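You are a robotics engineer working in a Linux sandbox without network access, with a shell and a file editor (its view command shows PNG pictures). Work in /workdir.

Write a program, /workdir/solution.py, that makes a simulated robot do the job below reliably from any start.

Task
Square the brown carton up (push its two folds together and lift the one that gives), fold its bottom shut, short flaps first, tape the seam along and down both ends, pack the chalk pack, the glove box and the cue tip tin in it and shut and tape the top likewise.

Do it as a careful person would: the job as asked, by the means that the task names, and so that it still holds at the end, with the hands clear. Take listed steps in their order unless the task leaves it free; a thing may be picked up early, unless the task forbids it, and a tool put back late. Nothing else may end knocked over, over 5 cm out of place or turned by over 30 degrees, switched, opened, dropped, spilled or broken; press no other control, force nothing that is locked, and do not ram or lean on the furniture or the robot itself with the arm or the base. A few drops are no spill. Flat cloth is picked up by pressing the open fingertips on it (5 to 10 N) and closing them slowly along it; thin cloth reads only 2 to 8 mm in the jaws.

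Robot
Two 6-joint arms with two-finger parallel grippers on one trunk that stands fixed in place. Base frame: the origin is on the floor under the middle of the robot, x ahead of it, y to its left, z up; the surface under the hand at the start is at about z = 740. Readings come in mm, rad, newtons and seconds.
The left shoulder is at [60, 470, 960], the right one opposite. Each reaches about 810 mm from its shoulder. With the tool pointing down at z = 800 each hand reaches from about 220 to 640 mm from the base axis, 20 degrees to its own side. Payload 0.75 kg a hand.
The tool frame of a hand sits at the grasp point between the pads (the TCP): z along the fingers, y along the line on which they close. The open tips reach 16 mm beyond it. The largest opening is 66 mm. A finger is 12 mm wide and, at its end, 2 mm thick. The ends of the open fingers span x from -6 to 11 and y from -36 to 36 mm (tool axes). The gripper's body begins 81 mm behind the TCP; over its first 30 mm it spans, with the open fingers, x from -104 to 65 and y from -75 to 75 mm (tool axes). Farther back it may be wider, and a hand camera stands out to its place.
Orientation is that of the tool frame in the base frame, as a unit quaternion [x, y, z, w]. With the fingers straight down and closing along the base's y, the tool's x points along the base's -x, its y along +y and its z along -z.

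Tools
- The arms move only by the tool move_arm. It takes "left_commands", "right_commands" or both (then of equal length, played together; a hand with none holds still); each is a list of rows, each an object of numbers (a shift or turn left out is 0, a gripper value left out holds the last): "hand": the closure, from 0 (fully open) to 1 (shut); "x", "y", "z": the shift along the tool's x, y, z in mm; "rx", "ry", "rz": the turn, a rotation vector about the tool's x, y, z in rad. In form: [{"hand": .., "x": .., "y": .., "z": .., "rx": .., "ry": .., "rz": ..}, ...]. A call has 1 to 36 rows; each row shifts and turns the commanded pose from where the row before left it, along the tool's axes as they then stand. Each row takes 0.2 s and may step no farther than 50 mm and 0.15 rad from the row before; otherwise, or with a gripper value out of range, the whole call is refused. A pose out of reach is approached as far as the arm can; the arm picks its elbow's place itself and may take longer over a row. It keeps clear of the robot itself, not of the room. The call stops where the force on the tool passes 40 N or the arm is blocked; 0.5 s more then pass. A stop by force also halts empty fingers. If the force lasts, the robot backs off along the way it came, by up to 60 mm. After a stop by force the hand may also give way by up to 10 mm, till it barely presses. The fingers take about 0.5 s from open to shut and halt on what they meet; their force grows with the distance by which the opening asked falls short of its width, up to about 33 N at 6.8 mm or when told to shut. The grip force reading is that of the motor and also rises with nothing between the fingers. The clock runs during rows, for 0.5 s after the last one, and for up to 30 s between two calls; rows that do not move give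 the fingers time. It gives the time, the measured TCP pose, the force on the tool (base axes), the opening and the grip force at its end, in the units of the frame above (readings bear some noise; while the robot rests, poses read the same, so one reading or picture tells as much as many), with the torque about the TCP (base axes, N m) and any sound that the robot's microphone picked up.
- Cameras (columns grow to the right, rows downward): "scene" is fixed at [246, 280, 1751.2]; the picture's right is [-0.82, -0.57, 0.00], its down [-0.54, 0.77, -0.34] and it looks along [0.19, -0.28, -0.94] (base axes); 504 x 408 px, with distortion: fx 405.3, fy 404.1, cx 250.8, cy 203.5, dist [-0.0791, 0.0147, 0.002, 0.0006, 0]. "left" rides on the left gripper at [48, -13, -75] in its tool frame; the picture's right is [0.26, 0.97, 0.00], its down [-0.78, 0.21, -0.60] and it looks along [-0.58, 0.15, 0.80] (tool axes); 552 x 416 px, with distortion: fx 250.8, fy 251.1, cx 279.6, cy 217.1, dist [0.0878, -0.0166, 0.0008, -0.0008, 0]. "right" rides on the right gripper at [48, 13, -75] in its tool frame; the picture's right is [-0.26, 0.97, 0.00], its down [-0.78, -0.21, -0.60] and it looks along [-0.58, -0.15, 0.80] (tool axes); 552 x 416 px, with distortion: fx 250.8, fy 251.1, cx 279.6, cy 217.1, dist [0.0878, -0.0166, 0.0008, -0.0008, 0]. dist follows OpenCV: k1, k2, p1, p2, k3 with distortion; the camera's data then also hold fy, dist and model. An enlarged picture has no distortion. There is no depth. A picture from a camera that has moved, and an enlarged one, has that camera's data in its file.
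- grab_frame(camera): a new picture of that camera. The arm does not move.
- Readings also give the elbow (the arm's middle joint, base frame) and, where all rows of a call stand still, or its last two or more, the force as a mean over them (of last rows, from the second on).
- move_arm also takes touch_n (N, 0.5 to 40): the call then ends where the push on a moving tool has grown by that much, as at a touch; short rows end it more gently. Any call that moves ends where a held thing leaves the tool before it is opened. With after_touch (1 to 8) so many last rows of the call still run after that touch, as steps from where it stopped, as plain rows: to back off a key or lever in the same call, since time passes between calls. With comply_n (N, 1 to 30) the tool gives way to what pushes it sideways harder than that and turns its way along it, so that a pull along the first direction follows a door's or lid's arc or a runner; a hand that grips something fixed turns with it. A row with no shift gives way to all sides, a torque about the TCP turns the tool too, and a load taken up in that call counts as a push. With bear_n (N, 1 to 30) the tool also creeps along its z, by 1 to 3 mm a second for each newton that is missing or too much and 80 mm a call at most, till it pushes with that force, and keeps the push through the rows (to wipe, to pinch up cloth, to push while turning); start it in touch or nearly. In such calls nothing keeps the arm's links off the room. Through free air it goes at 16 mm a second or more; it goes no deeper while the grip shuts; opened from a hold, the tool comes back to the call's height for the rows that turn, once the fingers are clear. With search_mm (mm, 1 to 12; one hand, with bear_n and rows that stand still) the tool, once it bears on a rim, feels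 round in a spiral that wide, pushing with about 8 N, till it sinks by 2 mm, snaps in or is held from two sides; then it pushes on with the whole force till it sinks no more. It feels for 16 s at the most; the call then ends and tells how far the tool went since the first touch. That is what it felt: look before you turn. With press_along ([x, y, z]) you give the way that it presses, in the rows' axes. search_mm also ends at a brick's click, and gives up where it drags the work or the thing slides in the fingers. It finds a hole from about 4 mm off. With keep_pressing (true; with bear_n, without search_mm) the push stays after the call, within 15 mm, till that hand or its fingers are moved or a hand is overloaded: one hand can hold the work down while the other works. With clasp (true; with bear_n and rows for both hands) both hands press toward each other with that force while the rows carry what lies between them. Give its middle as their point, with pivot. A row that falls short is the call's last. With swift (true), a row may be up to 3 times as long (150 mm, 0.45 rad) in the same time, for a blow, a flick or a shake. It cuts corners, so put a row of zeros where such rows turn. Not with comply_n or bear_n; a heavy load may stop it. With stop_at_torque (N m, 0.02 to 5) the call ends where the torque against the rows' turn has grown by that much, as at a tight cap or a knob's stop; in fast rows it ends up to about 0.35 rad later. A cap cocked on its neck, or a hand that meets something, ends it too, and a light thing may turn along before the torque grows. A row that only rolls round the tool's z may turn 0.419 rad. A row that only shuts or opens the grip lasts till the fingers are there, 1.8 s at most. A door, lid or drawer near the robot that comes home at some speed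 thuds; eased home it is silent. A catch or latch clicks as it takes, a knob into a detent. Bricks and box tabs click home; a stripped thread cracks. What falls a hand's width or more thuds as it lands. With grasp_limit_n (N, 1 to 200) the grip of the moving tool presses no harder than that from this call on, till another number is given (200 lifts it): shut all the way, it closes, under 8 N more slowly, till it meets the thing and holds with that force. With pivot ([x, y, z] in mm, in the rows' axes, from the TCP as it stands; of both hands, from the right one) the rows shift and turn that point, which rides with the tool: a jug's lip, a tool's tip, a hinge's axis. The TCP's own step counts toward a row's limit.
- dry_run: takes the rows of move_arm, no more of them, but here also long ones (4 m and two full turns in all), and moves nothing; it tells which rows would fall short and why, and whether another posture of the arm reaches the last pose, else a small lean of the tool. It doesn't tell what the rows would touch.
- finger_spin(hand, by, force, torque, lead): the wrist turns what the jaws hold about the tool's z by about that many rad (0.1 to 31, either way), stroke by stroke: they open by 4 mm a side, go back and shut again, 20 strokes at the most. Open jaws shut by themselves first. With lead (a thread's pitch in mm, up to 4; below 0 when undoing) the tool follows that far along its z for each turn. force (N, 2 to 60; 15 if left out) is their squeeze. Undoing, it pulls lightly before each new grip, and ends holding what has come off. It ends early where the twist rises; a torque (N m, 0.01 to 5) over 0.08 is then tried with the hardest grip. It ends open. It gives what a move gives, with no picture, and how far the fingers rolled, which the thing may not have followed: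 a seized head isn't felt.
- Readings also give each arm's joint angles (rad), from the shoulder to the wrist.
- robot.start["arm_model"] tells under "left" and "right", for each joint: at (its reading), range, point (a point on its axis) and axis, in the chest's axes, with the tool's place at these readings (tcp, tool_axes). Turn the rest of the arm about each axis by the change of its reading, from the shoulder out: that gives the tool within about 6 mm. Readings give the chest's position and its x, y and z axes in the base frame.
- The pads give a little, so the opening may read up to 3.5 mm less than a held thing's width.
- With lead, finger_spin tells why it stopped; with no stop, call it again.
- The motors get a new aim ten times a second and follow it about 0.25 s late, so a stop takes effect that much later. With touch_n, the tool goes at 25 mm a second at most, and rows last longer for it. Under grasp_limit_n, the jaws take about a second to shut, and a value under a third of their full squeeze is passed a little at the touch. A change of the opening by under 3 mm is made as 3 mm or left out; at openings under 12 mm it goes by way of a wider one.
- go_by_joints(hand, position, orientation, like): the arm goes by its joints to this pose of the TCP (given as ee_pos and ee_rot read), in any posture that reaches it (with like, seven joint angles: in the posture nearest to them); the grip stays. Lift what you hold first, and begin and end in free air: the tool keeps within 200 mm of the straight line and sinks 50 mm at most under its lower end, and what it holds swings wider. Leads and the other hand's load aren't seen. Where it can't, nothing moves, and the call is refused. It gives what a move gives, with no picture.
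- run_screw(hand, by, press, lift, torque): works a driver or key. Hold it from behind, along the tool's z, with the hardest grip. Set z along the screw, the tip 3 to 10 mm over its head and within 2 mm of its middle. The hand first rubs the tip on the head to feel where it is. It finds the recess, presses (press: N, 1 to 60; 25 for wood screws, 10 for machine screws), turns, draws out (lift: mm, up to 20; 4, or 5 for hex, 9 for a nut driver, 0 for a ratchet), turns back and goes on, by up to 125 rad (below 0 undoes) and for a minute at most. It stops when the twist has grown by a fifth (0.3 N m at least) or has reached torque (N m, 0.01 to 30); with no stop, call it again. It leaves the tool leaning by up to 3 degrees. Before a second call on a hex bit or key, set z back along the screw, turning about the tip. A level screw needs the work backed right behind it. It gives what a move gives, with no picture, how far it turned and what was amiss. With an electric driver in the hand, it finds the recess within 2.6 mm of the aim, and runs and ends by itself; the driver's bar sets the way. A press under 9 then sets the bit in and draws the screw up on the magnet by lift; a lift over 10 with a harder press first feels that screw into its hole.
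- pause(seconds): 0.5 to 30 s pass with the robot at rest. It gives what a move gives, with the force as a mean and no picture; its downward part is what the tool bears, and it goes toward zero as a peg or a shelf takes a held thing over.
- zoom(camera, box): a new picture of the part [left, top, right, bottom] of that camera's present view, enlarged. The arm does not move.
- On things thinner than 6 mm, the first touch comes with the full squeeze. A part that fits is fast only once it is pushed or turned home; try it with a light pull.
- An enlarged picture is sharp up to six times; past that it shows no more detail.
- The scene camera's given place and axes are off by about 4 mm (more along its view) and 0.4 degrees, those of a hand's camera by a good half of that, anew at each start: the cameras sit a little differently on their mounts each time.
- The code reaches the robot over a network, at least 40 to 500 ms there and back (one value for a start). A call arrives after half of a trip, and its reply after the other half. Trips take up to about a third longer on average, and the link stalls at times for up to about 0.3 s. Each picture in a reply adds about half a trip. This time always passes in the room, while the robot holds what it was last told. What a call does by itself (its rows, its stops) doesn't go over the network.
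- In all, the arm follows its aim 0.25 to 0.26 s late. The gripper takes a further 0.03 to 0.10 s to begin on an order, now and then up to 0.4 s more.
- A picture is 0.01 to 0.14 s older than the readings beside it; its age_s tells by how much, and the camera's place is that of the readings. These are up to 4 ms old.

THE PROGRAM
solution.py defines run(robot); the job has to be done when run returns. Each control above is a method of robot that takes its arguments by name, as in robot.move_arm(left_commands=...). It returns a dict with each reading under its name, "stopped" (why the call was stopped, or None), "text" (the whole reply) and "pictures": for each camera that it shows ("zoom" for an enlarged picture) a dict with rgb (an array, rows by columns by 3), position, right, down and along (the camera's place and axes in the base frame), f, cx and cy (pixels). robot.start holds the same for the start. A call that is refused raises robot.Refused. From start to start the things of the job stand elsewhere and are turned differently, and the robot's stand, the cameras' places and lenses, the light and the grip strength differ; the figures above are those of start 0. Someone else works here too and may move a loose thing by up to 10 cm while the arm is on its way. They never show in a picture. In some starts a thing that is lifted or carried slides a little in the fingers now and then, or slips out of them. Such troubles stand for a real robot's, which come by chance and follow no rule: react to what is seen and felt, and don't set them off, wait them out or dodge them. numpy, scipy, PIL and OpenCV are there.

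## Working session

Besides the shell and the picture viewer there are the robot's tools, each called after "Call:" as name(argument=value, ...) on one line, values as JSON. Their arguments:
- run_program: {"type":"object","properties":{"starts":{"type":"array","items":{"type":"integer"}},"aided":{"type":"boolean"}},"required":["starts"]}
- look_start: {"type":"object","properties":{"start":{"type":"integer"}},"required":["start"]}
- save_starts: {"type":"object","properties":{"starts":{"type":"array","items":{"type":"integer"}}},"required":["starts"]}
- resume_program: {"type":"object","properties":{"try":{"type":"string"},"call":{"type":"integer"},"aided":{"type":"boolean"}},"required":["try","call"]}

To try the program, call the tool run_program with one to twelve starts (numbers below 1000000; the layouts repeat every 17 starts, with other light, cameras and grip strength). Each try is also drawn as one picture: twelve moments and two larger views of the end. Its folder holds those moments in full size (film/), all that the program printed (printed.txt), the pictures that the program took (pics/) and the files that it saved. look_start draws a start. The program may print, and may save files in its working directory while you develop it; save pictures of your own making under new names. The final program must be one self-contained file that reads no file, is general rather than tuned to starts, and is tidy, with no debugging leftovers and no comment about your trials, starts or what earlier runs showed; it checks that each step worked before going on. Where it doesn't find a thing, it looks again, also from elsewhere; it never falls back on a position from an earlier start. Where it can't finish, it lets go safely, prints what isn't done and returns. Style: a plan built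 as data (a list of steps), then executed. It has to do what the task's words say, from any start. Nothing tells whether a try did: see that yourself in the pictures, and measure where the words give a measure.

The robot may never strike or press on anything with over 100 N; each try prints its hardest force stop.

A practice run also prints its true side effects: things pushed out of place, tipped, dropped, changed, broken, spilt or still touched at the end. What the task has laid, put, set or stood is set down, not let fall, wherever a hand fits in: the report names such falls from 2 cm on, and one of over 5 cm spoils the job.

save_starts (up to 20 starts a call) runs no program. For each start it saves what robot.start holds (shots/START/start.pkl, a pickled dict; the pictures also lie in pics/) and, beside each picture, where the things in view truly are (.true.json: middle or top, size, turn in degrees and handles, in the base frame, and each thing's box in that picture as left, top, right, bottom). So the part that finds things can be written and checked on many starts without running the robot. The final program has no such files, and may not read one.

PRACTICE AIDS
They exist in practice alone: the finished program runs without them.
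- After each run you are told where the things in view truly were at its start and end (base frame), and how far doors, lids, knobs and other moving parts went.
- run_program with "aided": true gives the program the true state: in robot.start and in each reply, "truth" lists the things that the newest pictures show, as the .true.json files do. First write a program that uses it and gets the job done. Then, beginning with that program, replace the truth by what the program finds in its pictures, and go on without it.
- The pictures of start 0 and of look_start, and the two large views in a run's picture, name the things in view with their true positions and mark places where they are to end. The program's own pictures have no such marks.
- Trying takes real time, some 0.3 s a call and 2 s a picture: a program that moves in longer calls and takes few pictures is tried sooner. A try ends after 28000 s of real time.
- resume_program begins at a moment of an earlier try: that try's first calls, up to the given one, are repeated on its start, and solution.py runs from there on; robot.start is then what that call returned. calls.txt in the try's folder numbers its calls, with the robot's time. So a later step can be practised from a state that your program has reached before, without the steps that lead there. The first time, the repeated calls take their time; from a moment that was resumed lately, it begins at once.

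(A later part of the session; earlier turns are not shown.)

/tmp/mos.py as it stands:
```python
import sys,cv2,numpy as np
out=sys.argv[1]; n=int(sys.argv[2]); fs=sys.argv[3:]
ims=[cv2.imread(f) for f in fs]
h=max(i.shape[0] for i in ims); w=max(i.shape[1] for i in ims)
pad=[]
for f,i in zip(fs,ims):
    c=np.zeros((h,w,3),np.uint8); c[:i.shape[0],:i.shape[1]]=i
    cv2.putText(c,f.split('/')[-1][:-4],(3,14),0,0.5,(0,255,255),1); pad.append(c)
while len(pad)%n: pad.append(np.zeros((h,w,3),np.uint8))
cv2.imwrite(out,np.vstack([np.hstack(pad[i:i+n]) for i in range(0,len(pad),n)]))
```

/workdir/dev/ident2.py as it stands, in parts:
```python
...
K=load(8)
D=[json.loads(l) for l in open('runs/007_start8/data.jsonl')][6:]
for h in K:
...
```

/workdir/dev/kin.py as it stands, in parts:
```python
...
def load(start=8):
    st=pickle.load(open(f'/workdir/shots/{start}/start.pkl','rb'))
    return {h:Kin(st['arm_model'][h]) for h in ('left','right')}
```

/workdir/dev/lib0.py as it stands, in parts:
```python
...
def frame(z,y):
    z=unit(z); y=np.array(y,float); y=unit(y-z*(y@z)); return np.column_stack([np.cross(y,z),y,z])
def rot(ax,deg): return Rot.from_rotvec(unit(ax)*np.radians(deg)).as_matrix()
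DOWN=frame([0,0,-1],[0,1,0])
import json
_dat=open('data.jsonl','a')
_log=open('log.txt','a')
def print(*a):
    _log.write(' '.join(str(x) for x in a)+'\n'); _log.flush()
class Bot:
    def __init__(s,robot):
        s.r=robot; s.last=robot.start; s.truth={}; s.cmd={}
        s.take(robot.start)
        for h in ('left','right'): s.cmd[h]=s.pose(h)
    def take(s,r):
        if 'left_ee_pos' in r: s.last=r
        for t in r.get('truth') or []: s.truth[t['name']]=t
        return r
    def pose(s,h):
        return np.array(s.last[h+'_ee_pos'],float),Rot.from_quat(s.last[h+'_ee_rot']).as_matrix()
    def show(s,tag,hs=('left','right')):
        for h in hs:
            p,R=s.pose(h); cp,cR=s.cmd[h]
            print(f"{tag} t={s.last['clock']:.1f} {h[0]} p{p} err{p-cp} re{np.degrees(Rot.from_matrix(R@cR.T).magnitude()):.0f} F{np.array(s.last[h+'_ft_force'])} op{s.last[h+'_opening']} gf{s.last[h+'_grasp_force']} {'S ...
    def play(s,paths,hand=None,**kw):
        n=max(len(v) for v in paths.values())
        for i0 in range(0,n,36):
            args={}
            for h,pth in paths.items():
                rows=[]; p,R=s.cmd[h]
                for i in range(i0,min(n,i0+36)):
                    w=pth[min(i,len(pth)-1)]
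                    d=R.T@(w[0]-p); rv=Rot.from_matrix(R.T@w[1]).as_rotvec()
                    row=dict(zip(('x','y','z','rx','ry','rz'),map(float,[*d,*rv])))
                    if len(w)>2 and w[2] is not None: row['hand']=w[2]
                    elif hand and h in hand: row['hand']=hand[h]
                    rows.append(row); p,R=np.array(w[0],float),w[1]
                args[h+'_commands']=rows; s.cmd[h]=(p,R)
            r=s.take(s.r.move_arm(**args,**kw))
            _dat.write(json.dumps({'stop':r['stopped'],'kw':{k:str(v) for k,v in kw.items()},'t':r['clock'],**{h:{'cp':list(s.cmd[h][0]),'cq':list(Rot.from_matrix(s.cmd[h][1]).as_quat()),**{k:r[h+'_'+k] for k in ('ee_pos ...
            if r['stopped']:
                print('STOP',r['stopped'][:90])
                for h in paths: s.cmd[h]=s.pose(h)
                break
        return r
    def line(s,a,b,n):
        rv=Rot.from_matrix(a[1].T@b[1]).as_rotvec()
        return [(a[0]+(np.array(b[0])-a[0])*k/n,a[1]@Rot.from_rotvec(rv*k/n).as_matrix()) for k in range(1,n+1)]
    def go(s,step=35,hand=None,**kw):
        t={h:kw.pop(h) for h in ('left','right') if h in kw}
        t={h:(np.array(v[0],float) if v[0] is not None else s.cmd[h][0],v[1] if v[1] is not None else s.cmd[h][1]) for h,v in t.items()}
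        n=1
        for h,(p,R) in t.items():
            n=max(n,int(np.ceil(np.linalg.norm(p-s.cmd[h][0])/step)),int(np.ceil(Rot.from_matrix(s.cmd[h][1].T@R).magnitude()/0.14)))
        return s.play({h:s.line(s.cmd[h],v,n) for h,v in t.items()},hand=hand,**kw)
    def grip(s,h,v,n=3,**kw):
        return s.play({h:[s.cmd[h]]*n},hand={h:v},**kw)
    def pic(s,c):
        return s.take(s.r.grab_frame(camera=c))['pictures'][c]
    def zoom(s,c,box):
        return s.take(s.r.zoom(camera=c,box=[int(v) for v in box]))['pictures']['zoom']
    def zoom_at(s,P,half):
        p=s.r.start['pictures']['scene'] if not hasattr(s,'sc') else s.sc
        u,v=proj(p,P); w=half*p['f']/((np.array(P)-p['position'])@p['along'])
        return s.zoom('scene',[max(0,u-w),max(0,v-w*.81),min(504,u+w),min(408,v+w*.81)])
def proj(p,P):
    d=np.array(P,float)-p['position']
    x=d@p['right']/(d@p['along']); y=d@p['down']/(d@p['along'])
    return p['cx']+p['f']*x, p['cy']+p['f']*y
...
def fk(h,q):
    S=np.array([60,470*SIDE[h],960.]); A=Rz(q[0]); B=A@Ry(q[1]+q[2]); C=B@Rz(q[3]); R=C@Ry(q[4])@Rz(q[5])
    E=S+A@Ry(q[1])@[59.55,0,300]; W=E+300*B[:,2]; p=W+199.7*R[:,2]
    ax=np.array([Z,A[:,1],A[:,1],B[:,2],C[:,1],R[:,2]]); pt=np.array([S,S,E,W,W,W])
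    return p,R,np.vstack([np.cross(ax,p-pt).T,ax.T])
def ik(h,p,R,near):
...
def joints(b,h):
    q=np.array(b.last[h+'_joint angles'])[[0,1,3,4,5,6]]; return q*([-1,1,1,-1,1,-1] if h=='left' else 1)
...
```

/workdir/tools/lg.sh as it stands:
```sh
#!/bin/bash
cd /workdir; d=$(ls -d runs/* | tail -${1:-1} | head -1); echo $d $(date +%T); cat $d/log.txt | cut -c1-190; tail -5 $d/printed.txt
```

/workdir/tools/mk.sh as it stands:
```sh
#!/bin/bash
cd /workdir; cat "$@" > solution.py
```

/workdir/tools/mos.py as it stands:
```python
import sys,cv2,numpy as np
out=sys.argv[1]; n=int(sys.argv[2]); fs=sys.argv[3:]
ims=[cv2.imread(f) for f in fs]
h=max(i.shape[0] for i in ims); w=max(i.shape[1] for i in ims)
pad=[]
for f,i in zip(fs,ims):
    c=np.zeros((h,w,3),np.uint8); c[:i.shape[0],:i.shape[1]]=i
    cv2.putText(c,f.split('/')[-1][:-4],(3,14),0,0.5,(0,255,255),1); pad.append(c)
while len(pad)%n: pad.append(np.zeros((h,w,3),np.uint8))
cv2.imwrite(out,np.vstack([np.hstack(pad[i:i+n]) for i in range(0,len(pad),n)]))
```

View /tmp/a.png

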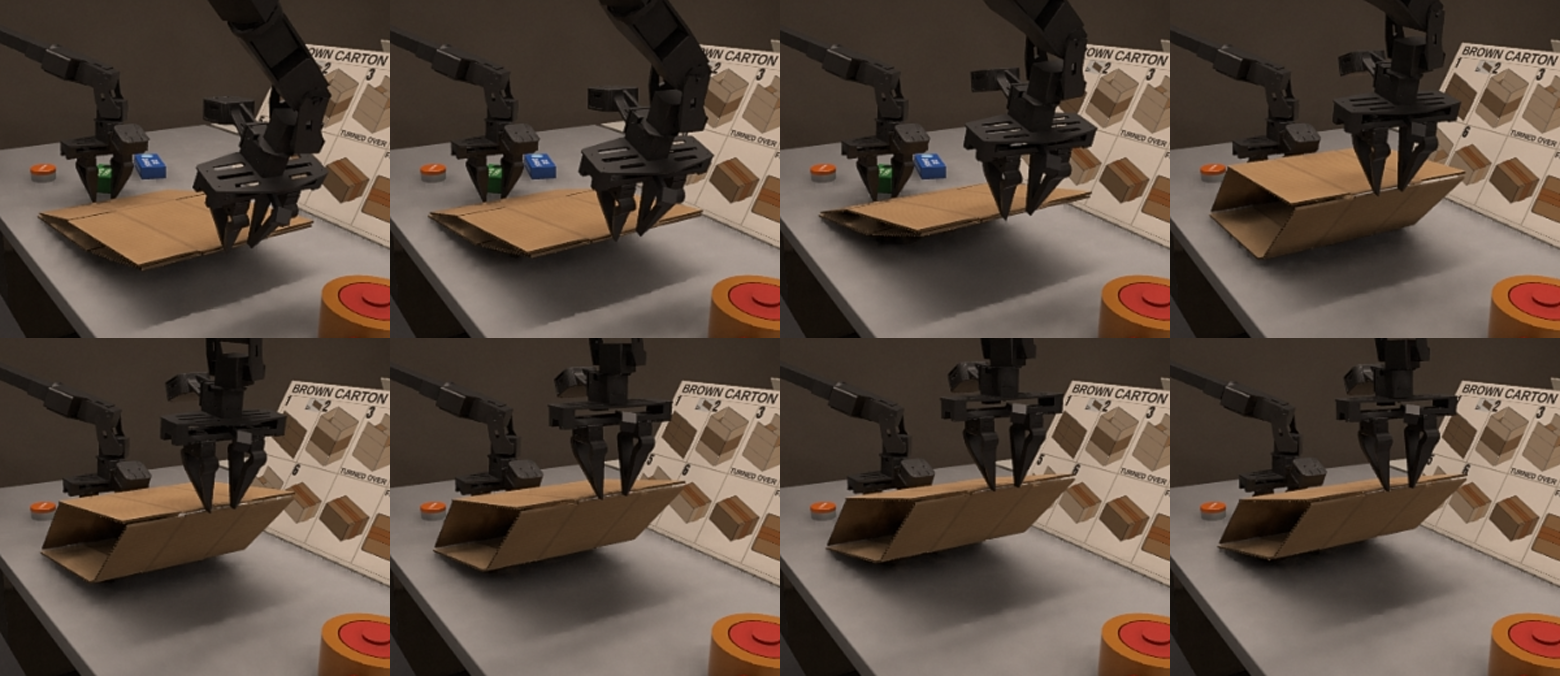

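```bash
cd /workdir; cat > dev/vis.py <<'EOF'
import numpy as np, cv2, json, pickle
def loadpic(f):
    d=json.load(open(f[:-4]+'.json')); d={k:(np.array(v) if isinstance(v,list) else v) for k,v in d.items()}
    d['rgb']=cv2.imread(f)[...,::-1].copy(); return d
def project(p,P):
    d=np.asarray(P,float)-p['position']; z=d@p['along']; x=d@p['right']/z; y=d@p['down']/z
    if p.get('dist') is not None:
        k1,k2,p1,p2,k3=p['dist']; r2=x*x+y*y; g=1+k1*r2+k2*r2*r2+k3*r2**3
        x,y=x*g+2*p1*x*y+p2*(r2+2*x*x),y*g+p1*(r2+2*y*y)+2*p2*x*y
    return np.stack([p['cx']+p['f']*x,p['cy']+p.get('fy',p['f'])*y],-1)
def ortho(p,o,ex,ey,ur,vr,s=1.):
    u=np.arange(ur[0],ur[1],1/s); v=np.arange(vr[1],vr[0],-1/s)
    P=np.array(o,float)+u[None,:,None]*ex+v[:,None,None]*ey
    m=project(p,P).astype(np.float32)
    return cv2.remap(p['rgb'],m[...,0],m[...,1],cv2.INTER_CUBIC)
def grid(im,ur,vr,s,step=20):
    im=im.copy()
    for u in range(int(np.ceil(ur[0]/step))*step,ur[1],step):
        x=int((u-ur[0])*s); im[:,x]=im[:,x]*0.6+np.array([0,100,100]); cv2.putText(im,str(u),(x+1,10),0,0.33,(255,255,0),1)
    for v in range(int(np.ceil(vr[0]/step))*step+step,vr[1],step):
        y=int((vr[1]-v)*s); im[y]=im[y]*0.6+np.array([0,100,100]); cv2.putText(im,str(v),(1,y-1),0,0.33,(255,255,0),1)
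    return im
EOF
cat > dev/e5.py <<'EOF'
def run(robot):
    b=Bot(robot)
    c=np.array([484,-463,780.])
    b.zoom_at(c,190); b.zoom_at(c+[125,0,0],60); b.zoom_at(c+[-90,-20,0],90); b.zoom_at(c+[30,0,0],90); b.pic('scene')
    print(b.truth.get('red tape gun'))
EOF
tools/mk.sh dev/lib0.py dev/e5.py
```

```text
(no output)
```

Call:
run_program(starts=[15], aided=true)

```text
start 15: the program ran to its end; ended at 2 s after 5 calls; force stops 0; side effects: none; picture: runs/010_start15/film.png
truly, at the start (base frame, mm): brown carton middle [455.0, -55.0, 742.0], turned -90.0 degrees; chalk pack middle [643.0, 159.0, 753.0], turned -134.0 degrees; brown carton inside top [410.0, -55.0, 818.0], turned -90.0 degrees; glove box middle [472.0, 116.0, 756.0], turned -47.0 degrees; cue tip tin middle [387.0, 232.0, 752.0], turned -81.0 degrees; brown carton front bottom flap middle [366.0, -55.0, 742.0], turned to 0.0 degrees (shut 90.0, open 0.0); brown carton back bottom flap middle [366.0, -205.0, 751.0], turned to 0.0 degrees (shut 90.0, open 0.0); brown carton left bottom flap middle [370.0, -20.0, 748.0], turned to 0.0 degrees (shut 90.0, open 0.0); brown carton back wall middle [455.0, -205.0, 751.0], turned to 178.0 degrees (shut 90.0, open 0.0); brown carton left wall middle [455.0, -20.0, 748.0], turned to 2.0 degrees (shut 90.0, open 0.0); brown carton front top flap middle [544.0, -55.0, 742.0], turned to 0.0 degrees (shut 90.0, open 0.0); brown carton left top flap middle [540.0, -20.0, 748.0], turned to 0.0 degrees (shut 90.0, open 0.0); brown carton back top flap middle [544.0, -205.0, 751.0], turned to 0.0 degrees (shut 90.0, open 0.0); red tape gun middle [484.0, -463.0, 769.0], turned 5.0 degrees; leaflet middle [829.0, -130.0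, 873.0], turned -90.0 degrees
truly, at the end (base frame, mm): brown carton middle [455.0, -55.0, 742.0], turned -90.0 degrees; chalk pack middle [643.0, 159.0, 753.0], turned -134.0 degrees; brown carton inside top [410.0, -55.0, 818.0], turned -90.0 degrees; glove box middle [472.0, 116.0, 756.0], turned -47.0 degrees; cue tip tin middle [387.0, 232.0, 752.0], turned -81.0 degrees; brown carton front bottom flap middle [366.0, -55.0, 742.0], turned to 0.0 degrees (shut 90.0, open 0.0); brown carton back bottom flap middle [366.0, -205.0, 751.0], turned to 0.0 degrees (shut 90.0, open 0.0); brown carton left bottom flap middle [370.0, -20.0, 748.0], turned to 0.0 degrees (shut 90.0, open 0.0); brown carton back wall middle [455.0, -205.0, 751.0], turned to 178.0 degrees (shut 90.0, open 0.0); brown carton left wall middle [455.0, -20.0, 748.0], turned to 2.0 degrees (shut 90.0, open 0.0); brown carton front top flap middle [544.0, -55.0, 742.0], turned to 0.0 degrees (shut 90.0, open 0.0); brown carton back top flap middle [544.0, -205.0, 751.0], turned to 0.0 degrees (shut 90.0, open 0.0); brown carton left top flap middle [540.0, -20.0, 748.0], turned to 0.0 degrees (shut 90.0, open 0.0); red tape gun middle [484.0, -463.0, 769.0], turned 5.0 degrees; leaflet middle [829.0, -130.0, 873.0], turned -90.0 degrees
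truly, parts that move: brown carton front bottom flap turns from 90 (shut) to 0 (open) degrees: 0 at the start, 0 to 0 on the way, 0 at the end; brown carton back bottom flap turns from 90 (shut) to 0 (open) degrees: 0 at the start, 0 to 0 on the way, 0 at the end; brown carton left bottom flap turns from 90 (shut) to 0 (open) degrees: 0 at the start, 0 to 0 on the way, 0 at the end; brown carton back wall turns from 90 (shut) to 0 (open) degrees: 178 at the start, 178 to 178 on the way, 178 at the end; brown carton left wall turns from 90 (shut) to 0 (open) degrees: 2 at the start, 2 to 2 on the way, 2 at the end; brown carton front top flap turns from 90 (shut) to 0 (open) degrees: 0 at the start, 0 to 0 on the way, 0 at the end; brown carton left top flap turns from 90 (shut) to 0 (open) degrees: 0 at the start, 0 to 0 on the way, 0 at the end; brown carton back top flap turns from 90 (shut) to 0 (open) degrees: 0 at the start, 0 to 0 on the way, 0 at the end
```

```bash
cd /workdir; tools/lg.sh; python3 - <<'EOF'
import sys; sys.path.insert(0,'dev')
from vis import *
import glob
d=sorted(glob.glob('runs/*'))[-1]
a=np.radians(5); ex=np.array([np.cos(a),np.sin(a),0]); ey=np.array([-np.sin(a),np.cos(a),0])
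p=loadpic(d+'/pics/001_zoom.png'); p2=loadpic(d+'/pics/002_zoom.png')
A=grid(ortho(p,[484,-463,794],ex,ey,(-170,170),(-80,80),3),(-170,170),(-80,80),3)
B=grid(ortho(p2,[484,-463,795],ex,ey,(90,175),(-45,35),6),(90,175),(-45,35),6,10)
cv2.imwrite('/tmp/a.png',np.hstack([A,B])[...,::-1])
EOF
```

```text
runs/010_start15 12:18:46
{'name': 'red tape gun', 'centre': [484.0, -463.0, 769.0], 'size': [307.0, 125.0, 58.0], 'yaw': 5.0, 'tilt': 0, 'foot_top_z': [740.0, 798.0], 'handles': [[392.0, -488.0, 769.0]]}
```

View /tmp/a.png

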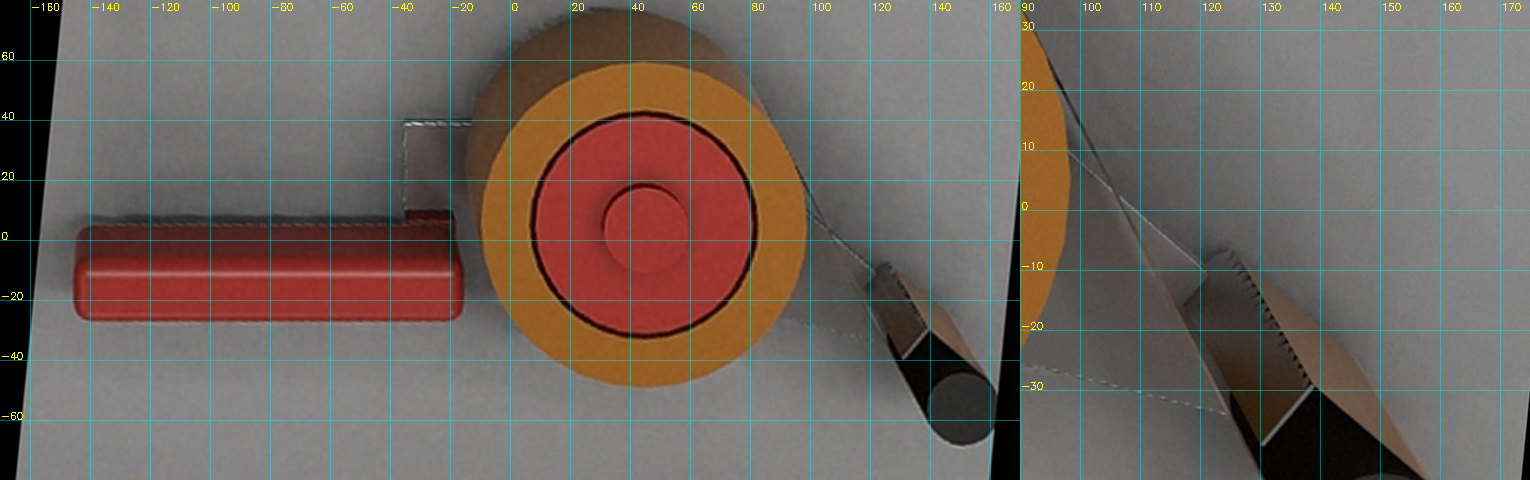

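```bash
cd /workdir; cat > /tmp/t.py <<'EOF'
import os; os.chdir('/tmp')
exec(open('/workdir/dev/lib0.py').read()); import builtins; print=builtins.print
q=np.array([0.1,0.2,1.6,0,1.3,0.1])
for rev in (1,-1):
    a=np.radians(5); u=np.array([np.cos(a),np.sin(a),0]); R=frame(-Z,rev*np.cross(Z,u))
    print('rev',rev,'pick',np.degrees(ik('right',np.array([445,-482,765.]),R,q)))
    for az in (90,60,30):
        z=np.array([np.cos(np.radians(az)),np.sin(np.radians(az)),0]); d=np.cross(Z,z)
        for near in (np.array([0.3,0,1.8,1.5,1.2,0]),np.array([0.3,0,1.8,-1.5,-1.2,0])):
          print(' az',az)
          for s,hz,lean in ((-122,-40,-70),(-110,12,-20),(110,12,20),(122,-40,70)):
            l=np.radians(lean); hdir=Z*np.cos(l)+d*np.sin(l); u=-hdir; v=np.cross(-z,u)
            p=np.array([430,-60,841+hz])+d*s+hdir*180
            near=ik('right',p,frame(z,rev*v),near); print('   ',p,np.degrees(near))
EOF
python3 /tmp/t.py
```

```text
rev 1 pick [ -1.8  28.2 112.3   0.   39.5  -6.8]
 az 90
    [721.1 -60.  862.6] [ 17.6  86.8  11.2  92.5  72.5 151.6]
    [ 601.6  -60.  1022.1] [21.2 57.5 41.9 93.6 69.1 99.9]
    [ 258.4  -60.  1022.1] [ 46.7   6.8 132.8 128.9  61.9  10.2]
    [138.9 -60.  862.6] [ 69.4  37.3 143.6 159.4  90.8 -70.3]
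 az 90
    [721.1 -60.  862.6] [ 17.6  86.8  11.2 -87.5 -72.5 -28.4]
    [ 601.6  -60.  1022.1] [ 21.2  57.5  41.9 -86.4 -69.1 -80.1]
    [ 258.4  -60.  1022.1] [  46.7    6.8  132.8  -51.1  -61.9 -169.8]
    [138.9 -60.  862.6] [ 69.4  37.3 143.6 -20.6 -90.8 109.7]
 az 60
    [ 682.1 -205.6  862.6] [  9.9  62.3  65.5 117.2  59.5 114.6]
    [ 578.6 -145.8 1022.1] [ 19.9  29.2  95.4 124.   51.   63. ]
    [ 281.4   25.8 1022.1] [ 69.4  14.7 120.5  13.1 -46.  150.8]
    [177.9  85.6 862.6] [ 87.3  44.4 109.8  29.8 -67.2  97.5]
 az 60
    [ 682.1 -205.6  862.6] [  9.9  62.3  65.5 -62.8 -59.5 -65.4]
    [ 578.6 -145.8 1022.1] [  19.9   29.2   95.4  -56.   -51.  -117. ]
    [ 281.4   25.8 1022.1] [  69.4   14.7  120.5 -166.9   46.   -29.2]
    [177.9  85.6 862.6] [  87.3   44.4  109.8 -150.2   67.2  -82.5]
 az 30
    [ 575.6 -312.1  862.6] [  9.6  41.7 118.1 158.4  71.2  77.3]
    [ 515.8 -208.6 1022.1] [ 29.7  12.  124.9 179.6  46.9  20.2]
    [ 344.2   88.6 1022.1] [ 76.4  33.5  87.6  63.8 -53.8 109.9]
    [284.4 192.1 862.6] [ 84.8  69.8  49.1  71.1 -59.7  54.1]
 az 30
    [ 575.6 -312.1  862.6] [   9.6   41.7  118.1  -21.6  -71.2 -102.7]
    [ 515.8 -208.6 1022.1] [  29.7   12.   124.9   -0.4  -46.9 -159.8]
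    [ 344.2   88.6 1022.1] [  76.4   33.5   87.6 -116.2   53.8  -70.1]
    [284.4 192.1 862.6] [  84.8   69.8   49.1 -108.9   59.7 -125.9]
rev -1 pick [ -1.8  28.2 112.3   0.   39.5 173.2]
 az 90
    [721.1 -60.  862.6] [ 17.6  86.8  11.2  92.5  72.5 -28.4]
    [ 601.6  -60.  1022.1] [ 21.2  57.5  41.9  93.6  69.1 -80.1]
    [ 258.4  -60.  1022.1] [  46.7    6.8  132.8  128.9   61.9 -169.8]
    [138.9 -60.  862.6] [ 69.4  37.3 143.6 159.4  90.8 109.7]
 az 90
    [721.1 -60.  862.6] [ 17.6  86.8  11.2 -87.5 -72.5 151.6]
    [ 601.6  -60.  1022.1] [ 21.2  57.5  41.9 -86.4 -69.1  99.9]
    [ 258.4  -60.  1022.1] [ 46.7   6.8 132.8 -51.1 -61.9  10.2]
    [138.9 -60.  862.6] [ 69.4  37.3 143.6 -20.6 -90.8 -70.3]
 az 60
    [ 682.1 -205.6  862.6] [  9.9  62.3  65.5 117.2  59.5 -65.4]
    [ 578.6 -145.8 1022.1] [  19.9   29.2   95.4  124.    51.  -117. ]
    [ 281.4   25.8 1022.1] [ 69.4  14.7 120.5  13.1 -46.  -29.2]
    [177.9  85.6 862.6] [ 87.3  44.4 109.8  29.8 -67.2 -82.5]
 az 60
    [ 682.1 -205.6  862.6] [  9.9  62.3  65.5 -62.8 -59.5 114.6]
    [ 578.6 -145.8 1022.1] [ 19.9  29.2  95.4 -56.  -51.   63. ]
    [ 281.4   25.8 1022.1] [ 69.4  14.7 120.5  13.1 -46.  -29.2]
    [177.9  85.6 862.6] [ 87.3  44.4 109.8  29.8 -67.2 -82.5]
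 az 30
    [ 575.6 -312.1  862.6] [   9.6   41.7  118.1  158.4   71.2 -102.7]
    [ 515.8 -208.6 1022.1] [  29.7   12.   124.9  179.6   46.9 -159.8]
    [ 344.2   88.6 1022.1] [ 76.4  33.5  87.6  63.8 -53.8 -70.1]
    [284.4 192.1 862.6] [  84.8   69.8   49.1   71.1  -59.7 -125.9]
 az 30
    [ 575.6 -312.1  862.6] [  9.6  41.7 118.1 -21.6 -71.2  77.3]
    [ 515.8 -208.6 1022.1] [ 29.7  12.  124.9  -0.4 -46.9  20.2]
    [ 344.2   88.6 1022.1] [ 76.4  33.5  87.6  63.8 -53.8 -70.1]
    [284.4 192.1 862.6] [  84.8   69.8   49.1   71.1  -59.7 -125.9]
```

```bash
cd /workdir; cat >> dev/lib0.py <<'EOF'
def qcmd(b,h): return ik(h,*b.cmd[h],joints(b,h))
def goq(b,hand=None,**t):
    q0={h:qcmd(b,h) for h in t}
    for n in range(2,200):
        paths={h:[fk(h,q0[h]+(t[h]-q0[h])*k/n)[:2] for k in range(n+1)] for h in t}
        if all(np.linalg.norm(a[0]-c[0])<35 and Rot.from_matrix(a[1].T@c[1]).magnitude()<0.12 for p in paths.values() for a,c in zip(p,p[1:])): break
    return b.play({h:p[1:] for h,p in paths.items()},hand=hand)
def gun(b,tag=''):
    b.pic('scene'); g=b.truth['red tape gun']; p,R=b.pose('right')
    print(tag,'gun',g['centre'],g['yaw'],g['tilt'],'in tool: c',R.T@(np.array(g['centre'])-p),'h',R.T@(np.array(g['handles'][0])-p),'F',b.last['right_ft_force'],'T',b.last['right_ft_torque'],'op',b.last['right_opening'],b.last['right_grasp_force'])
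def look(b,h,P,half):
    p=b.pic(h); u,v=proj(p,P); w=half*p['f']/((np.array(P)-p['position'])@p['along'])
    return b.zoom(h,[max(0,u-w),max(0,v-w*.75),min(552,u+w),min(416,v+w*.75)])
EOF
cat > dev/e6.py <<'EOF'
def run(robot):
    b=Bot(robot)
    a=np.radians(5); u=np.array([np.cos(a),np.sin(a),0]); v=np.cross(Z,u); G=np.array([484,-463,769.])
    R=frame(-Z,v); g=G-42*u-17*v
    b.go(right=(g+Z*120,R),left=([455,15,850],frame(-Z,[-1,0,0])),hand={'right':0.2,'left':1})
    b.go(right=(g+Z*30,R)); b.go(right=(g-Z*4,R),left=([455,15,762],None),step=10); b.show('at'); gun(b)
    b.grip('right',1,5); gun(b,'gripped'); b.pic('right')
    b.go(right=(g+Z*60,R),step=8); gun(b,'lift'); b.zoom_at(g+[50,0,60],200); b.pic('right')
    b.go(right=(g+Z*200+[0,100,0],R),step=15); gun(b,'lift')
    Y=np.array([0,1.,0]); d=np.array([-1.,0,0])
    def pose(roller,lean):
        l=np.radians(lean); uu=-(Z*np.cos(l)+d*np.sin(l)); vv=np.cross(-Y,uu)
        return np.array(roller)-184*uu+34*vv,frame(Y,vv)
    goq(b,right=ik('right',*pose([540,-130,830],15),np.array([0.3,0.5,1.5,1.6,1.2,1.2]))); gun(b,'vertical'); b.show('v',['right']); b.pic('right')
    b.zoom_at([540,-130,900],200)
    b.go(right=pose([540,-130,785],15),step=10)
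    b.go(right=pose([540,-130,745],15),step=3,touch_n=4); gun(b,'touch'); b.show('t',['right'])
    b.zoom_at([520,-130,780],80)
EOF
tools/mk.sh dev/lib0.py dev/e6.py
```

```text
(no output)
```

Call:
run_program(starts=[8], aided=true)

```text
start 8: the program ran to its end; ended at 25 s after 21 calls; force stops 0; side effects: tape gun is still touched; picture: runs/011_start8/film.png
truly, at the start (base frame, mm): chalk pack middle [616.0, 193.0, 753.0], turned -109.0 degrees; brown carton inside top [410.0, -55.0, 818.0], turned -90.0 degrees; glove box middle [497.0, 154.0, 756.0], turned -129.0 degrees; cue tip tin middle [409.0, 254.0, 752.0], turned 49.0 degrees; brown carton back bottom flap middle [366.0, -205.0, 751.0], turned to 0.0 degrees (shut 90.0, open 0.0); brown carton front bottom flap middle [366.0, -55.0, 742.0], turned to 0.0 degrees (shut 90.0, open 0.0); brown carton right bottom flap middle [370.0, -240.0, 744.0], turned to -0.0 degrees (shut 90.0, open 0.0); brown carton left bottom flap middle [370.0, -20.0, 748.0], turned to 0.0 degrees (shut 90.0, open 0.0); brown carton back wall middle [455.0, -205.0, 751.0], turned to 178.0 degrees (shut 90.0, open 0.0); brown carton right wall middle [455.0, -240.0, 744.0], turned to 2.0 degrees (shut 90.0, open 0.0); brown carton left wall middle [455.0, -20.0, 748.0], turned to 2.0 degrees (shut 90.0, open 0.0); brown carton back top flap middle [544.0, -205.0, 751.0], turned to 0.0 degrees (shut 90.0, open 0.0); brown carton right top flap middle [540.0, -240.0, 744.0], turned to -0.0 degrees (shut 90.0, open 0.0); brown carton front top flap middle [544.0, -55.0, 742.0], turned to 0.0 degrees (shut 90.0, open 0.0); brown carton left top flap middle [540.0, -20.0, 748.0], turned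 to 0.0 degrees (shut 90.0, open 0.0)
truly, at the end (base frame, mm): chalk pack middle [616.0, 193.0, 753.0], turned -109.0 degrees; brown carton inside top [410.0, -55.0, 819.0], turned -90.0 degrees; glove box middle [497.0, 154.0, 756.0], turned -129.0 degrees; cue tip tin middle [409.0, 254.0, 752.0], turned 49.0 degrees; brown carton left wall middle [455.0, -20.0, 748.0], turned to 2.0 degrees (shut 90.0, open 0.0); red tape gun middle [554.0, -127.0, 913.0], turned 43.0 degrees; brown carton left bottom flap middle [370.0, -20.0, 748.0], turned to 0.0 degrees (shut 90.0, open 0.0); brown carton left top flap middle [540.0, -20.0, 748.0], turned to 0.0 degrees (shut 90.0, open 0.0); brown carton front bottom flap middle [366.0, -55.0, 742.0], turned to -0.0 degrees (shut 90.0, open 0.0); brown carton front top flap middle [544.0, -55.0, 742.0], turned to 0.0 degrees (shut 90.0, open 0.0); brown carton back top flap middle [544.0, -205.0, 751.0], turned to 0.5 degrees (shut 90.0, open 0.0); brown carton back wall middle [455.0, -205.0, 751.0], turned to 178.0 degrees (shut 90.0, open 0.0); brown carton right top flap middle [540.0, -240.0, 744.0], turned to -0.1 degrees (shut 90.0, open 0.0); brown carton back bottom flap middle [366.0, -205.0, 751.0], turned to 0.0 degrees (shut 90.0, open 0.0); brown carton right wall middle [455.0, -240.0, 744.0], turned to 2.0 degrees (shut 90.0, open 0.0); brown carton right bottom flap middle [370.0, -240.0, 744.0], turned to -0.0 degrees (shut 90.0, open 0.0)
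truly, parts that move: brown carton back bottom flap turns from 90 (shut) to 0 (open) degrees: 0 at the start, 0 to 0 on the way, 0 at the end; brown carton front bottom flap turns from 90 (shut) to 0 (open) degrees: 0 at the start, 0 to 0 on the way, -0 at the end; brown carton right bottom flap turns from 90 (shut) to 0 (open) degrees: -0 at the start, -0 to -0 on the way, -0 at the end; brown carton left bottom flap turns from 90 (shut) to 0 (open) degrees: 0 at the start, 0 to 0 on the way, 0 at the end; brown carton back wall turns from 90 (shut) to 0 (open) degrees: 178 at the start, 178 to 178 on the way, 178 at the end; brown carton right wall turns from 90 (shut) to 0 (open) degrees: 2 at the start, 2 to 2 on the way, 2 at the end; brown carton left wall turns from 90 (shut) to 0 (open) degrees: 2 at the start, 2 to 2 on the way, 2 at the end; brown carton back top flap turns from 90 (shut) to 0 (open) degrees: 0 at the start, 0 to 0.5 on the way, 0.5 at the end
```

```bash
cd /workdir; tools/lg.sh; d=$(ls -d runs/* | tail -1); tail -3 $d/calls.txt; python3 tools/mos.py /tmp/a.png 3 $(ls $d/pics/*zoom.png $d/pics/*right.png | grep -v 000_ | sort)
```

```text
runs/011_start8 12:21:45
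at t=6.8 l p[450.5  17.9 765.6] err[-4.5  2.9  3.6] re2 F[-9.1 10.3  2. ] op0.0 gf25.7 
at t=6.8 r p[ 446.  -479.9  766.8] err[2.4 3.7 1.8] re1 F[ 1.6 -0.3  1.7] op52.9 gf0.0 
 gun [484.0, -463.0, 769.0] 5.0 0 in tool: c [-39.3  13.8  -1.7] h [54.5 -3.6 -2.5] F [1.6, -0.3, 1.7] T [-0.04, 0.1, -0.04] op 52.9 0.0
gripped gun [484.0, -461.0, 769.0] 4.0 0 in tool: c [-39.6  15.9  -2.2] h [54.   0.7 -2.9] F [1.0, -1.1, 3.0] T [0.16, 0.04, -0.07] op 21.8 32.1
lift gun [472.0, -459.0, 813.0] 4.0 7 in tool: c [-40.   16.5  -0.5] h [53.1  0.8 -7.1] F [-0.7, -0.8, -8.2] T [-0.08, 0.2, 0.04] op 22.0 33.0
lift gun [476.0, -363.0, 948.0] 4.0 13 in tool: c [-41.2  17.6   3.5] h [ 51.4   1.8 -12.5] F [0.4, 0.9, -8.3] T [-0.06, 0.21, 0.05] op 21.8 33.6
vertical gun [552.0, -129.0, 970.0] 41.0 102 in tool: c [-41.7  19.3   4.2] h [ 49.6   2.9 -16.4] F [-7.2, -2.0, -2.3] T [-0.22, 0.03, -0.06] op 21.8 32.9
v t=19.8 r p[ 523.2 -132.5 1005.9] err[ -2.   -2.5 -10.6] re2 F[-7.2 -2.  -2.3] op21.8 gf32.9 
STOP stopped in row 9 (right hand): the force on the tool changed by as much as was asked; the 
touch gun [554.0, -127.0, 913.0] 43.0 103 in tool: c [-42.6  18.5   3.4] h [ 49.1   2.1 -16.5] F [-2.0, -0.3, 0.0] T [0.02, 0.14, -0.02] op 21.8 33.2
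t t=24.4 r p[ 525.8 -130.4  949.9] err[0. 0. 0.] re0 F[-2.  -0.3  0. ] op21.8 gf33.2 STOP
19 24.4 s move_arm
20 24.5 s grab_frame
21 24.7 s zoom
```

View /tmp/a.png

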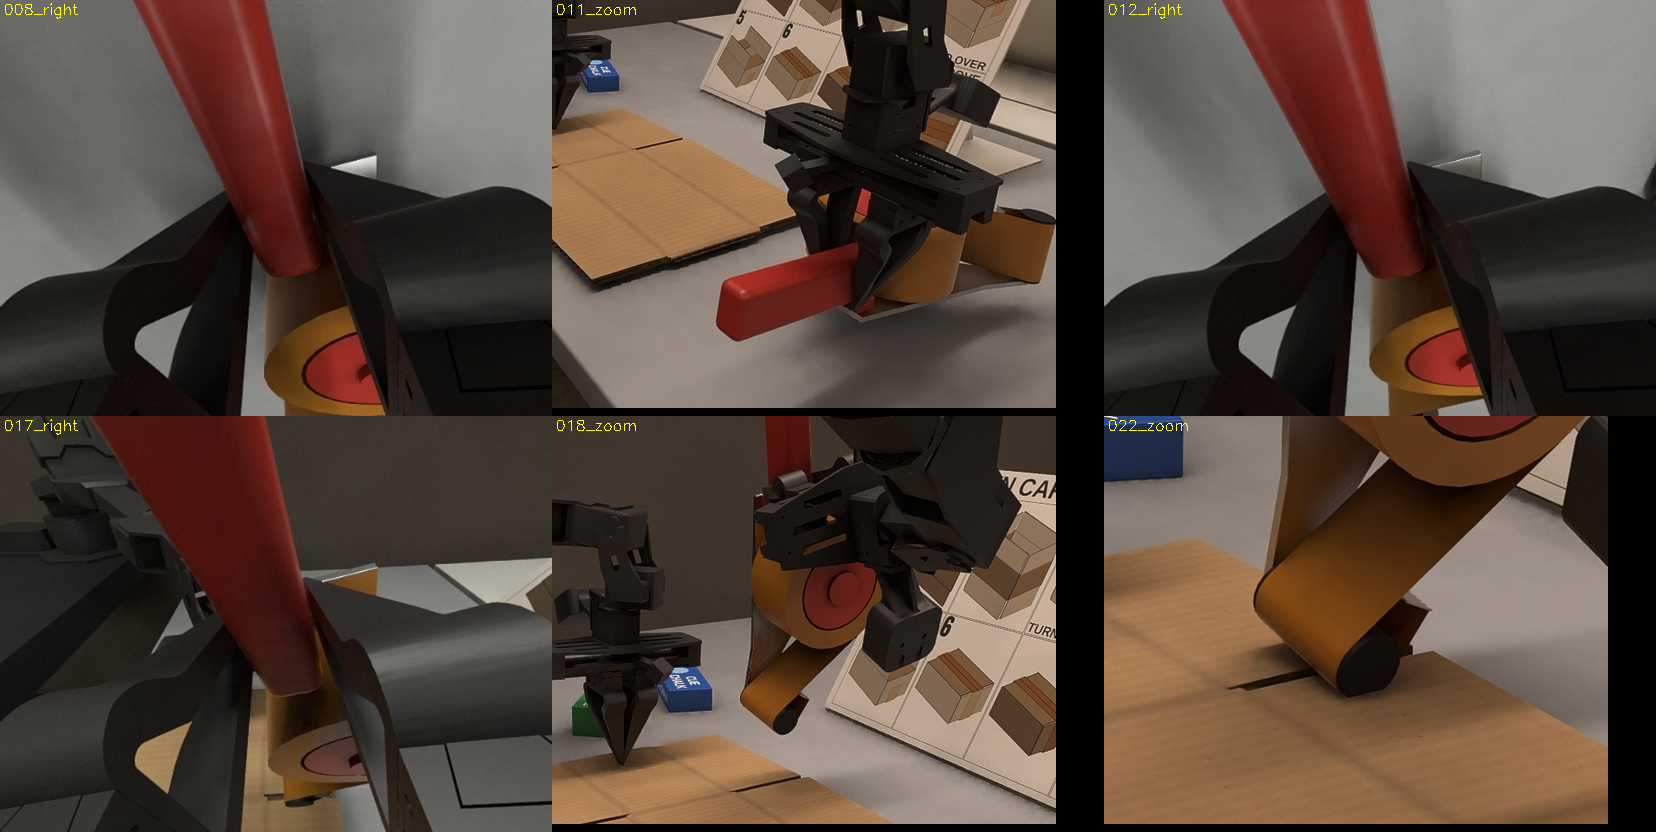

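```bash
cd /workdir; python3 - <<'EOF'
s=open('dev/lib0.py').read()
s=s.replace("""        for h in ('left','right'): s.cmd[h]=s.pose(h)
""","""        for h in ('left','right'): s.cmd[h]=s.pose(h)
        if robot.start['clock']>0 and 'RESUME' in globals():
            for h in s.cmd: s.cmd[h]=(np.array(RESUME[h]['cp']),Rot.from_quat(RESUME[h]['cq']).as_matrix())
""")
s=s.replace("""        s.r=robot; s.last=robot.start;""","""        s.r=robot; s.last=robot.start if 'left_ee_pos' in robot.start else robot.pause(seconds=0.5);""")
s=s.replace("if robot.start['clock']>0 and","if s.last['clock']>0 and")
s=s.replace("""            args={}
""","""            args={}; old=dict(s.cmd)
""")
a=s.index("            _dat.write"); e=s.index("            if r['stopped']:\n")
dat=s[a:e]
s=s[:a]+"""            if r['stopped']:
                print('STOP',r['stopped'][:260])
                m=re.search(r'row (\\d+)',r['stopped'])
                for h,pth in paths.items():
                    if m and "row's line" in r['stopped']:
                        k=min(i0+int(m.group(1))-1,len(pth)-1); A=pth[k-1] if k>i0 else old[h]; B=pth[k]; d=np.array(B[0])-A[0]
                        f=(s.pose(h)[0]-A[0])@d/(d@d) if d@d>1e-6 else 0
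                        s.cmd[h]=(A[0]+d*f,A[1])
                    else: s.cmd[h]=s.pose(h)
"""+dat+"            if r['stopped']: break\n"+s[s.index("        return r\n    def line"):]
s=s.replace("import json\n","import json,re\n")
open('dev/lib0.py','w').write(s)
EOF
cat > tools/res.py <<'EOF'
import sys,json,glob
d=glob.glob(f'/workdir/runs/{int(sys.argv[1]):03d}_*')[0]; n=int(sys.argv[2])
t=[float(l.split()[1]) for l in open(d+'/calls.txt') if l.split()[0]==str(n)][0]
D=[json.loads(l) for l in open(d+'/data.jsonl')]; D=[x for x in D if x['t']<=t+0.11][-1]
open('/workdir/dev/resume.py','w').write('RESUME='+repr({k:v for k,v in D.items() if k in('left','right','state')})+'\n')
print(d,t,D['t'])
EOF
python3 tools/res.py 11 21
cat > dev/e7.py <<'EOF'
def run(robot):
    b=Bot(robot)
    b.sc=b.pic('scene')
    Y=np.array([0,1.,0]); d=np.array([-1.,0,0])
    def pose(roller,lean):
        l=np.radians(lean); uu=-(Z*np.cos(l)+d*np.sin(l)); vv=np.cross(-Y,uu)
        R=frame(Y,vv)@rot([0,1,0],10)
        return np.array(roller)-184*uu+34*vv,R
    b.go(left=([455,15,748],None),step=5)
    b.go(right=pose([540,-150,800],15),step=10)
    b.go(right=pose([540,-150,766],15),step=4); gun(b,'press'); b.show('t',['right'])
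    for x in (510,480,450,420):
        b.go(right=pose([x,-150,766],15),step=5); gun(b,x); b.show('t',['right']); b.zoom_at([480,-150,780],110)
    b.go(right=pose([420,-150,820],15),step=5); gun(b,'up'); b.zoom_at([480,-150,780],110)
    b.go(right=pose([400,-150,820],-25),step=5); gun(b,'tilt'); b.zoom_at([480,-150,780],110)
    b.go(right=pose([390,-150,820],-55),step=5); gun(b,'tilt'); b.zoom_at([480,-150,780],110); print(b.last['text'][-200:])
    b.go(right=pose([370,-150,840],-55),step=5); gun(b,'tilt'); b.zoom_at([480,-150,780],110)
EOF
python3 - <<'EOF'
s=open('/workdir/dev/lib0.py').read()
s=s.replace("""        for t in r.get('truth')""","""        for k in r:
            if 'sound' in k or 'heard' in k: print('SOUND',r['clock'],r[k])
        for t in r.get('truth')""")
open('/workdir/dev/lib0.py','w').write(s)
EOF
tools/mk.sh dev/lib0.py dev/resume.py dev/e7.py
```

```text
/workdir/runs/011_start8 24.7 24.4
```

Call:
resume_program(try="011_start8", call=21, aided=true)

```text
start 8: the program ran to its end; ended at 56 s after 29 calls; force stops 0; side effects: carton left is still touched; tape gun is still touched; picture: runs/012_start8/film.png
truly, at the start (base frame, mm): chalk pack middle [616.0, 193.0, 753.0], turned -109.0 degrees; brown carton inside top [410.0, -55.0, 818.0], turned -90.0 degrees; glove box middle [497.0, 154.0, 756.0], turned -129.0 degrees; cue tip tin middle [409.0, 254.0, 752.0], turned 49.0 degrees; brown carton back bottom flap middle [366.0, -205.0, 751.0], turned to 0.0 degrees (shut 90.0, open 0.0); brown carton front bottom flap middle [366.0, -55.0, 742.0], turned to 0.0 degrees (shut 90.0, open 0.0); brown carton right bottom flap middle [370.0, -240.0, 744.0], turned to -0.0 degrees (shut 90.0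, open 0.0); brown carton left bottom flap middle [370.0, -20.0, 748.0], turned to 0.0 degrees (shut 90.0, open 0.0); brown carton back wall middle [455.0, -205.0, 751.0], turned to 178.0 degrees (shut 90.0, open 0.0); brown carton right wall middle [455.0, -240.0, 744.0], turned to 2.0 degrees (shut 90.0, open 0.0); brown carton left wall middle [455.0, -20.0, 748.0], turned to 2.0 degrees (shut 90.0, open 0.0); brown carton back top flap middle [544.0, -205.0, 751.0], turned to 0.0 degrees (shut 90.0, open 0.0); brown carton right top flap middle [540.0, -240.0, 744.0], turned to -0.0 degrees (shut 90.0, open 0.0); brown carton front top flap middle [544.0, -55.0, 742.0], turned to 0.0 degrees (shut 90.0, open 0.0); brown carton left top flap middle [540.0, -20.0, 748.0], turned to 0.0 degrees (shut 90.0, open 0.0)
truly, at the end (base frame, mm): chalk pack middle [616.0, 193.0, 753.0], turned -109.0 degrees; brown carton inside top [411.0, -56.0, 818.0], turned -90.0 degrees; glove box middle [497.0, 154.0, 756.0], turned -129.0 degrees; cue tip tin middle [409.0, 254.0, 752.0], turned 49.0 degrees; brown carton left wall middle [456.0, -21.0, 748.0], turned to 2.0 degrees (shut 90.0, open 0.0); red tape gun middle [518.0, -139.0, 883.0], turned 153.0 degrees; brown carton left bottom flap middle [371.0, -20.0, 748.0], turned to 0.0 degrees (shut 90.0, open 0.0); brown carton left top flap middle [541.0, -21.0, 748.0], turned to 0.0 degrees (shut 90.0, open 0.0); brown carton front bottom flap middle [367.0, -56.0, 742.0], turned to 0.0 degrees (shut 90.0, open 0.0); brown carton front top flap middle [544.0, -56.0, 742.0], turned to 0.0 degrees (shut 90.0, open 0.0); brown carton back top flap middle [544.0, -206.0, 751.0], turned to 0.5 degrees (shut 90.0, open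 0.0); brown carton right top flap middle [540.0, -241.0, 744.0], turned to -0.1 degrees (shut 90.0, open 0.0); brown carton back wall middle [455.0, -206.0, 751.0], turned to 178.0 degrees (shut 90.0, open 0.0); brown carton right wall middle [455.0, -241.0, 744.0], turned to 2.0 degrees (shut 90.0, open 0.0); brown carton back bottom flap middle [367.0, -205.0, 751.0], turned to 0.0 degrees (shut 90.0, open 0.0); brown carton right bottom flap middle [370.0, -241.0, 744.0], turned to -0.0 degrees (shut 90.0, open 0.0)
truly, parts that move: brown carton back bottom flap turns from 90 (shut) to 0 (open) degrees: 0 at the start, 0 to 0 on the way, 0 at the end; brown carton front bottom flap turns from 90 (shut) to 0 (open) degrees: 0 at the start, 0 to 0 on the way, 0 at the end; brown carton right bottom flap turns from 90 (shut) to 0 (open) degrees: -0 at the start, -0 to -0 on the way, -0 at the end; brown carton left bottom flap turns from 90 (shut) to 0 (open) degrees: 0 at the start, 0 to 0 on the way, 0 at the end; brown carton back wall turns from 90 (shut) to 0 (open) degrees: 178 at the start, 178 to 178 on the way, 178 at the end; brown carton right wall turns from 90 (shut) to 0 (open) degrees: 2 at the start, 2 to 2 on the way, 2 at the end; brown carton left wall turns from 90 (shut) to 0 (open) degrees: 2 at the start, 2 to 2 on the way, 2 at the end; brown carton back top flap turns from 90 (shut) to 0 (open) degrees: 0 at the start, 0 to 0.5 on the way, 0.5 at the end
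```

```bash
cd /workdir; tools/lg.sh; d=$(ls -d runs/* | tail -1); tail -2 $d/calls.txt; python3 tools/mos.py /tmp/a.png 4 $(ls $d/pics/*zoom.png | tail -8)
```

```text
runs/012_start8 12:24:23
press gun [550.0, -137.0, 931.0] 60.0 111 in tool: c [-42.2  18.5   3.4] h [ 49.5   1.1 -16. ] F [-6.3, -1.2, -1.5] T [-0.28, 0.25, -0.03] op 21.8 33.6
t t=30.5 r p[ 522.5 -147.3  966.7] err[-2.7  2.7 14.2] re2 F[-6.3 -1.2 -1.5] op21.8 gf33.6 
510 gun [525.0, -139.0, 919.0] 61.0 111 in tool: c [-42.6  18.9   3.8] h [ 49.4   1.5 -16.2] F [7.5, 1.7, -8.6] T [-0.25, 0.23, -0.04] op 21.8 32.4
t t=32.6 r p[ 497.5 -149.4  955.4] err[2.3 0.6 2.9] re3 F[ 7.5  1.7 -8.6] op21.8 gf32.4 
480 gun [495.0, -139.0, 921.0] 61.0 111 in tool: c [-42.6  18.8   4.3] h [ 48.6   1.6 -15.6] F [7.4, 1.9, -8.3] T [-0.24, 0.23, -0.04] op 21.8 32.3
t t=34.8 r p[ 467.5 -150.   957.2] err[2.3 0.  4.7] re2 F[ 7.4  1.9 -8.3] op21.8 gf32.3 
450 gun [465.0, -139.0, 924.0] 60.0 111 in tool: c [-42.7  18.7   4. ] h [ 48.5   1.7 -15.9] F [6.8, 1.6, -8.9] T [-0.23, 0.22, 0.02] op 21.8 32.7
t t=37.1 r p[ 437.5 -149.7  960.3] err[2.3 0.3 7.8] re2 F[ 6.8  1.6 -8.9] op21.8 gf32.7 
420 gun [435.0, -139.0, 925.0] 60.0 111 in tool: c [-42.4  18.4   3.8] h [ 48.7   1.5 -15.1] F [5.7, 1.8, -9.6] T [-0.28, 0.21, 0.0] op 21.8 33.2
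t t=39.3 r p[ 407.8 -149.5  961.1] err[2.6 0.5 8.6] re2 F[ 5.7  1.8 -9.6] op21.8 gf33.2 
up gun [434.0, -139.0, 981.0] 60.0 111 in tool: c [-42.4  18.8   4. ] h [ 49.3   1.2 -15.2] F [1.9, 1.5, -8.4] T [0.05, 0.1, 0.0] op 21.8 33.1
tilt gun [504.0, -137.0, 945.0] 136.0 110 in tool: c [-41.   18.7   4.2] h [ 50.3   2.3 -17.1] F [-7.8, -2.7, -1.7] T [0.01, -0.1, 0.02] op 21.8 32.8
tilt gun [535.0, -137.0, 877.0] 152.0 102 in tool: c [-40.2  18.7   4. ] h [ 50.5   1.6 -17.6] F [-7.7, -1.8, -0.8] T [0.07, -0.24, 0.02] op 21.8 33.0
bow: [320.0, -399.9, 1104.0]
right joints allow a turn about the tool's z of: [1.222, -4.712]
chest position: [-0.1, -0.0, 959.9]
chest axes: [[1.0, 0.0, 0.0001], [0.0, 1.0, 0.0], [-0.0001, 0.0, 1.0]]
tilt gun [518.0, -139.0, 883.0] 153.0 101 in tool: c [-40.4  19.1   4.4] h [ 51.    2.1 -17.2] F [7.2, 2.1, -9.1] T [-0.06, -0.13, 0.15] op 21.8 32.7
49 55.3 s grab_frame
50 55.5 s zoom
```

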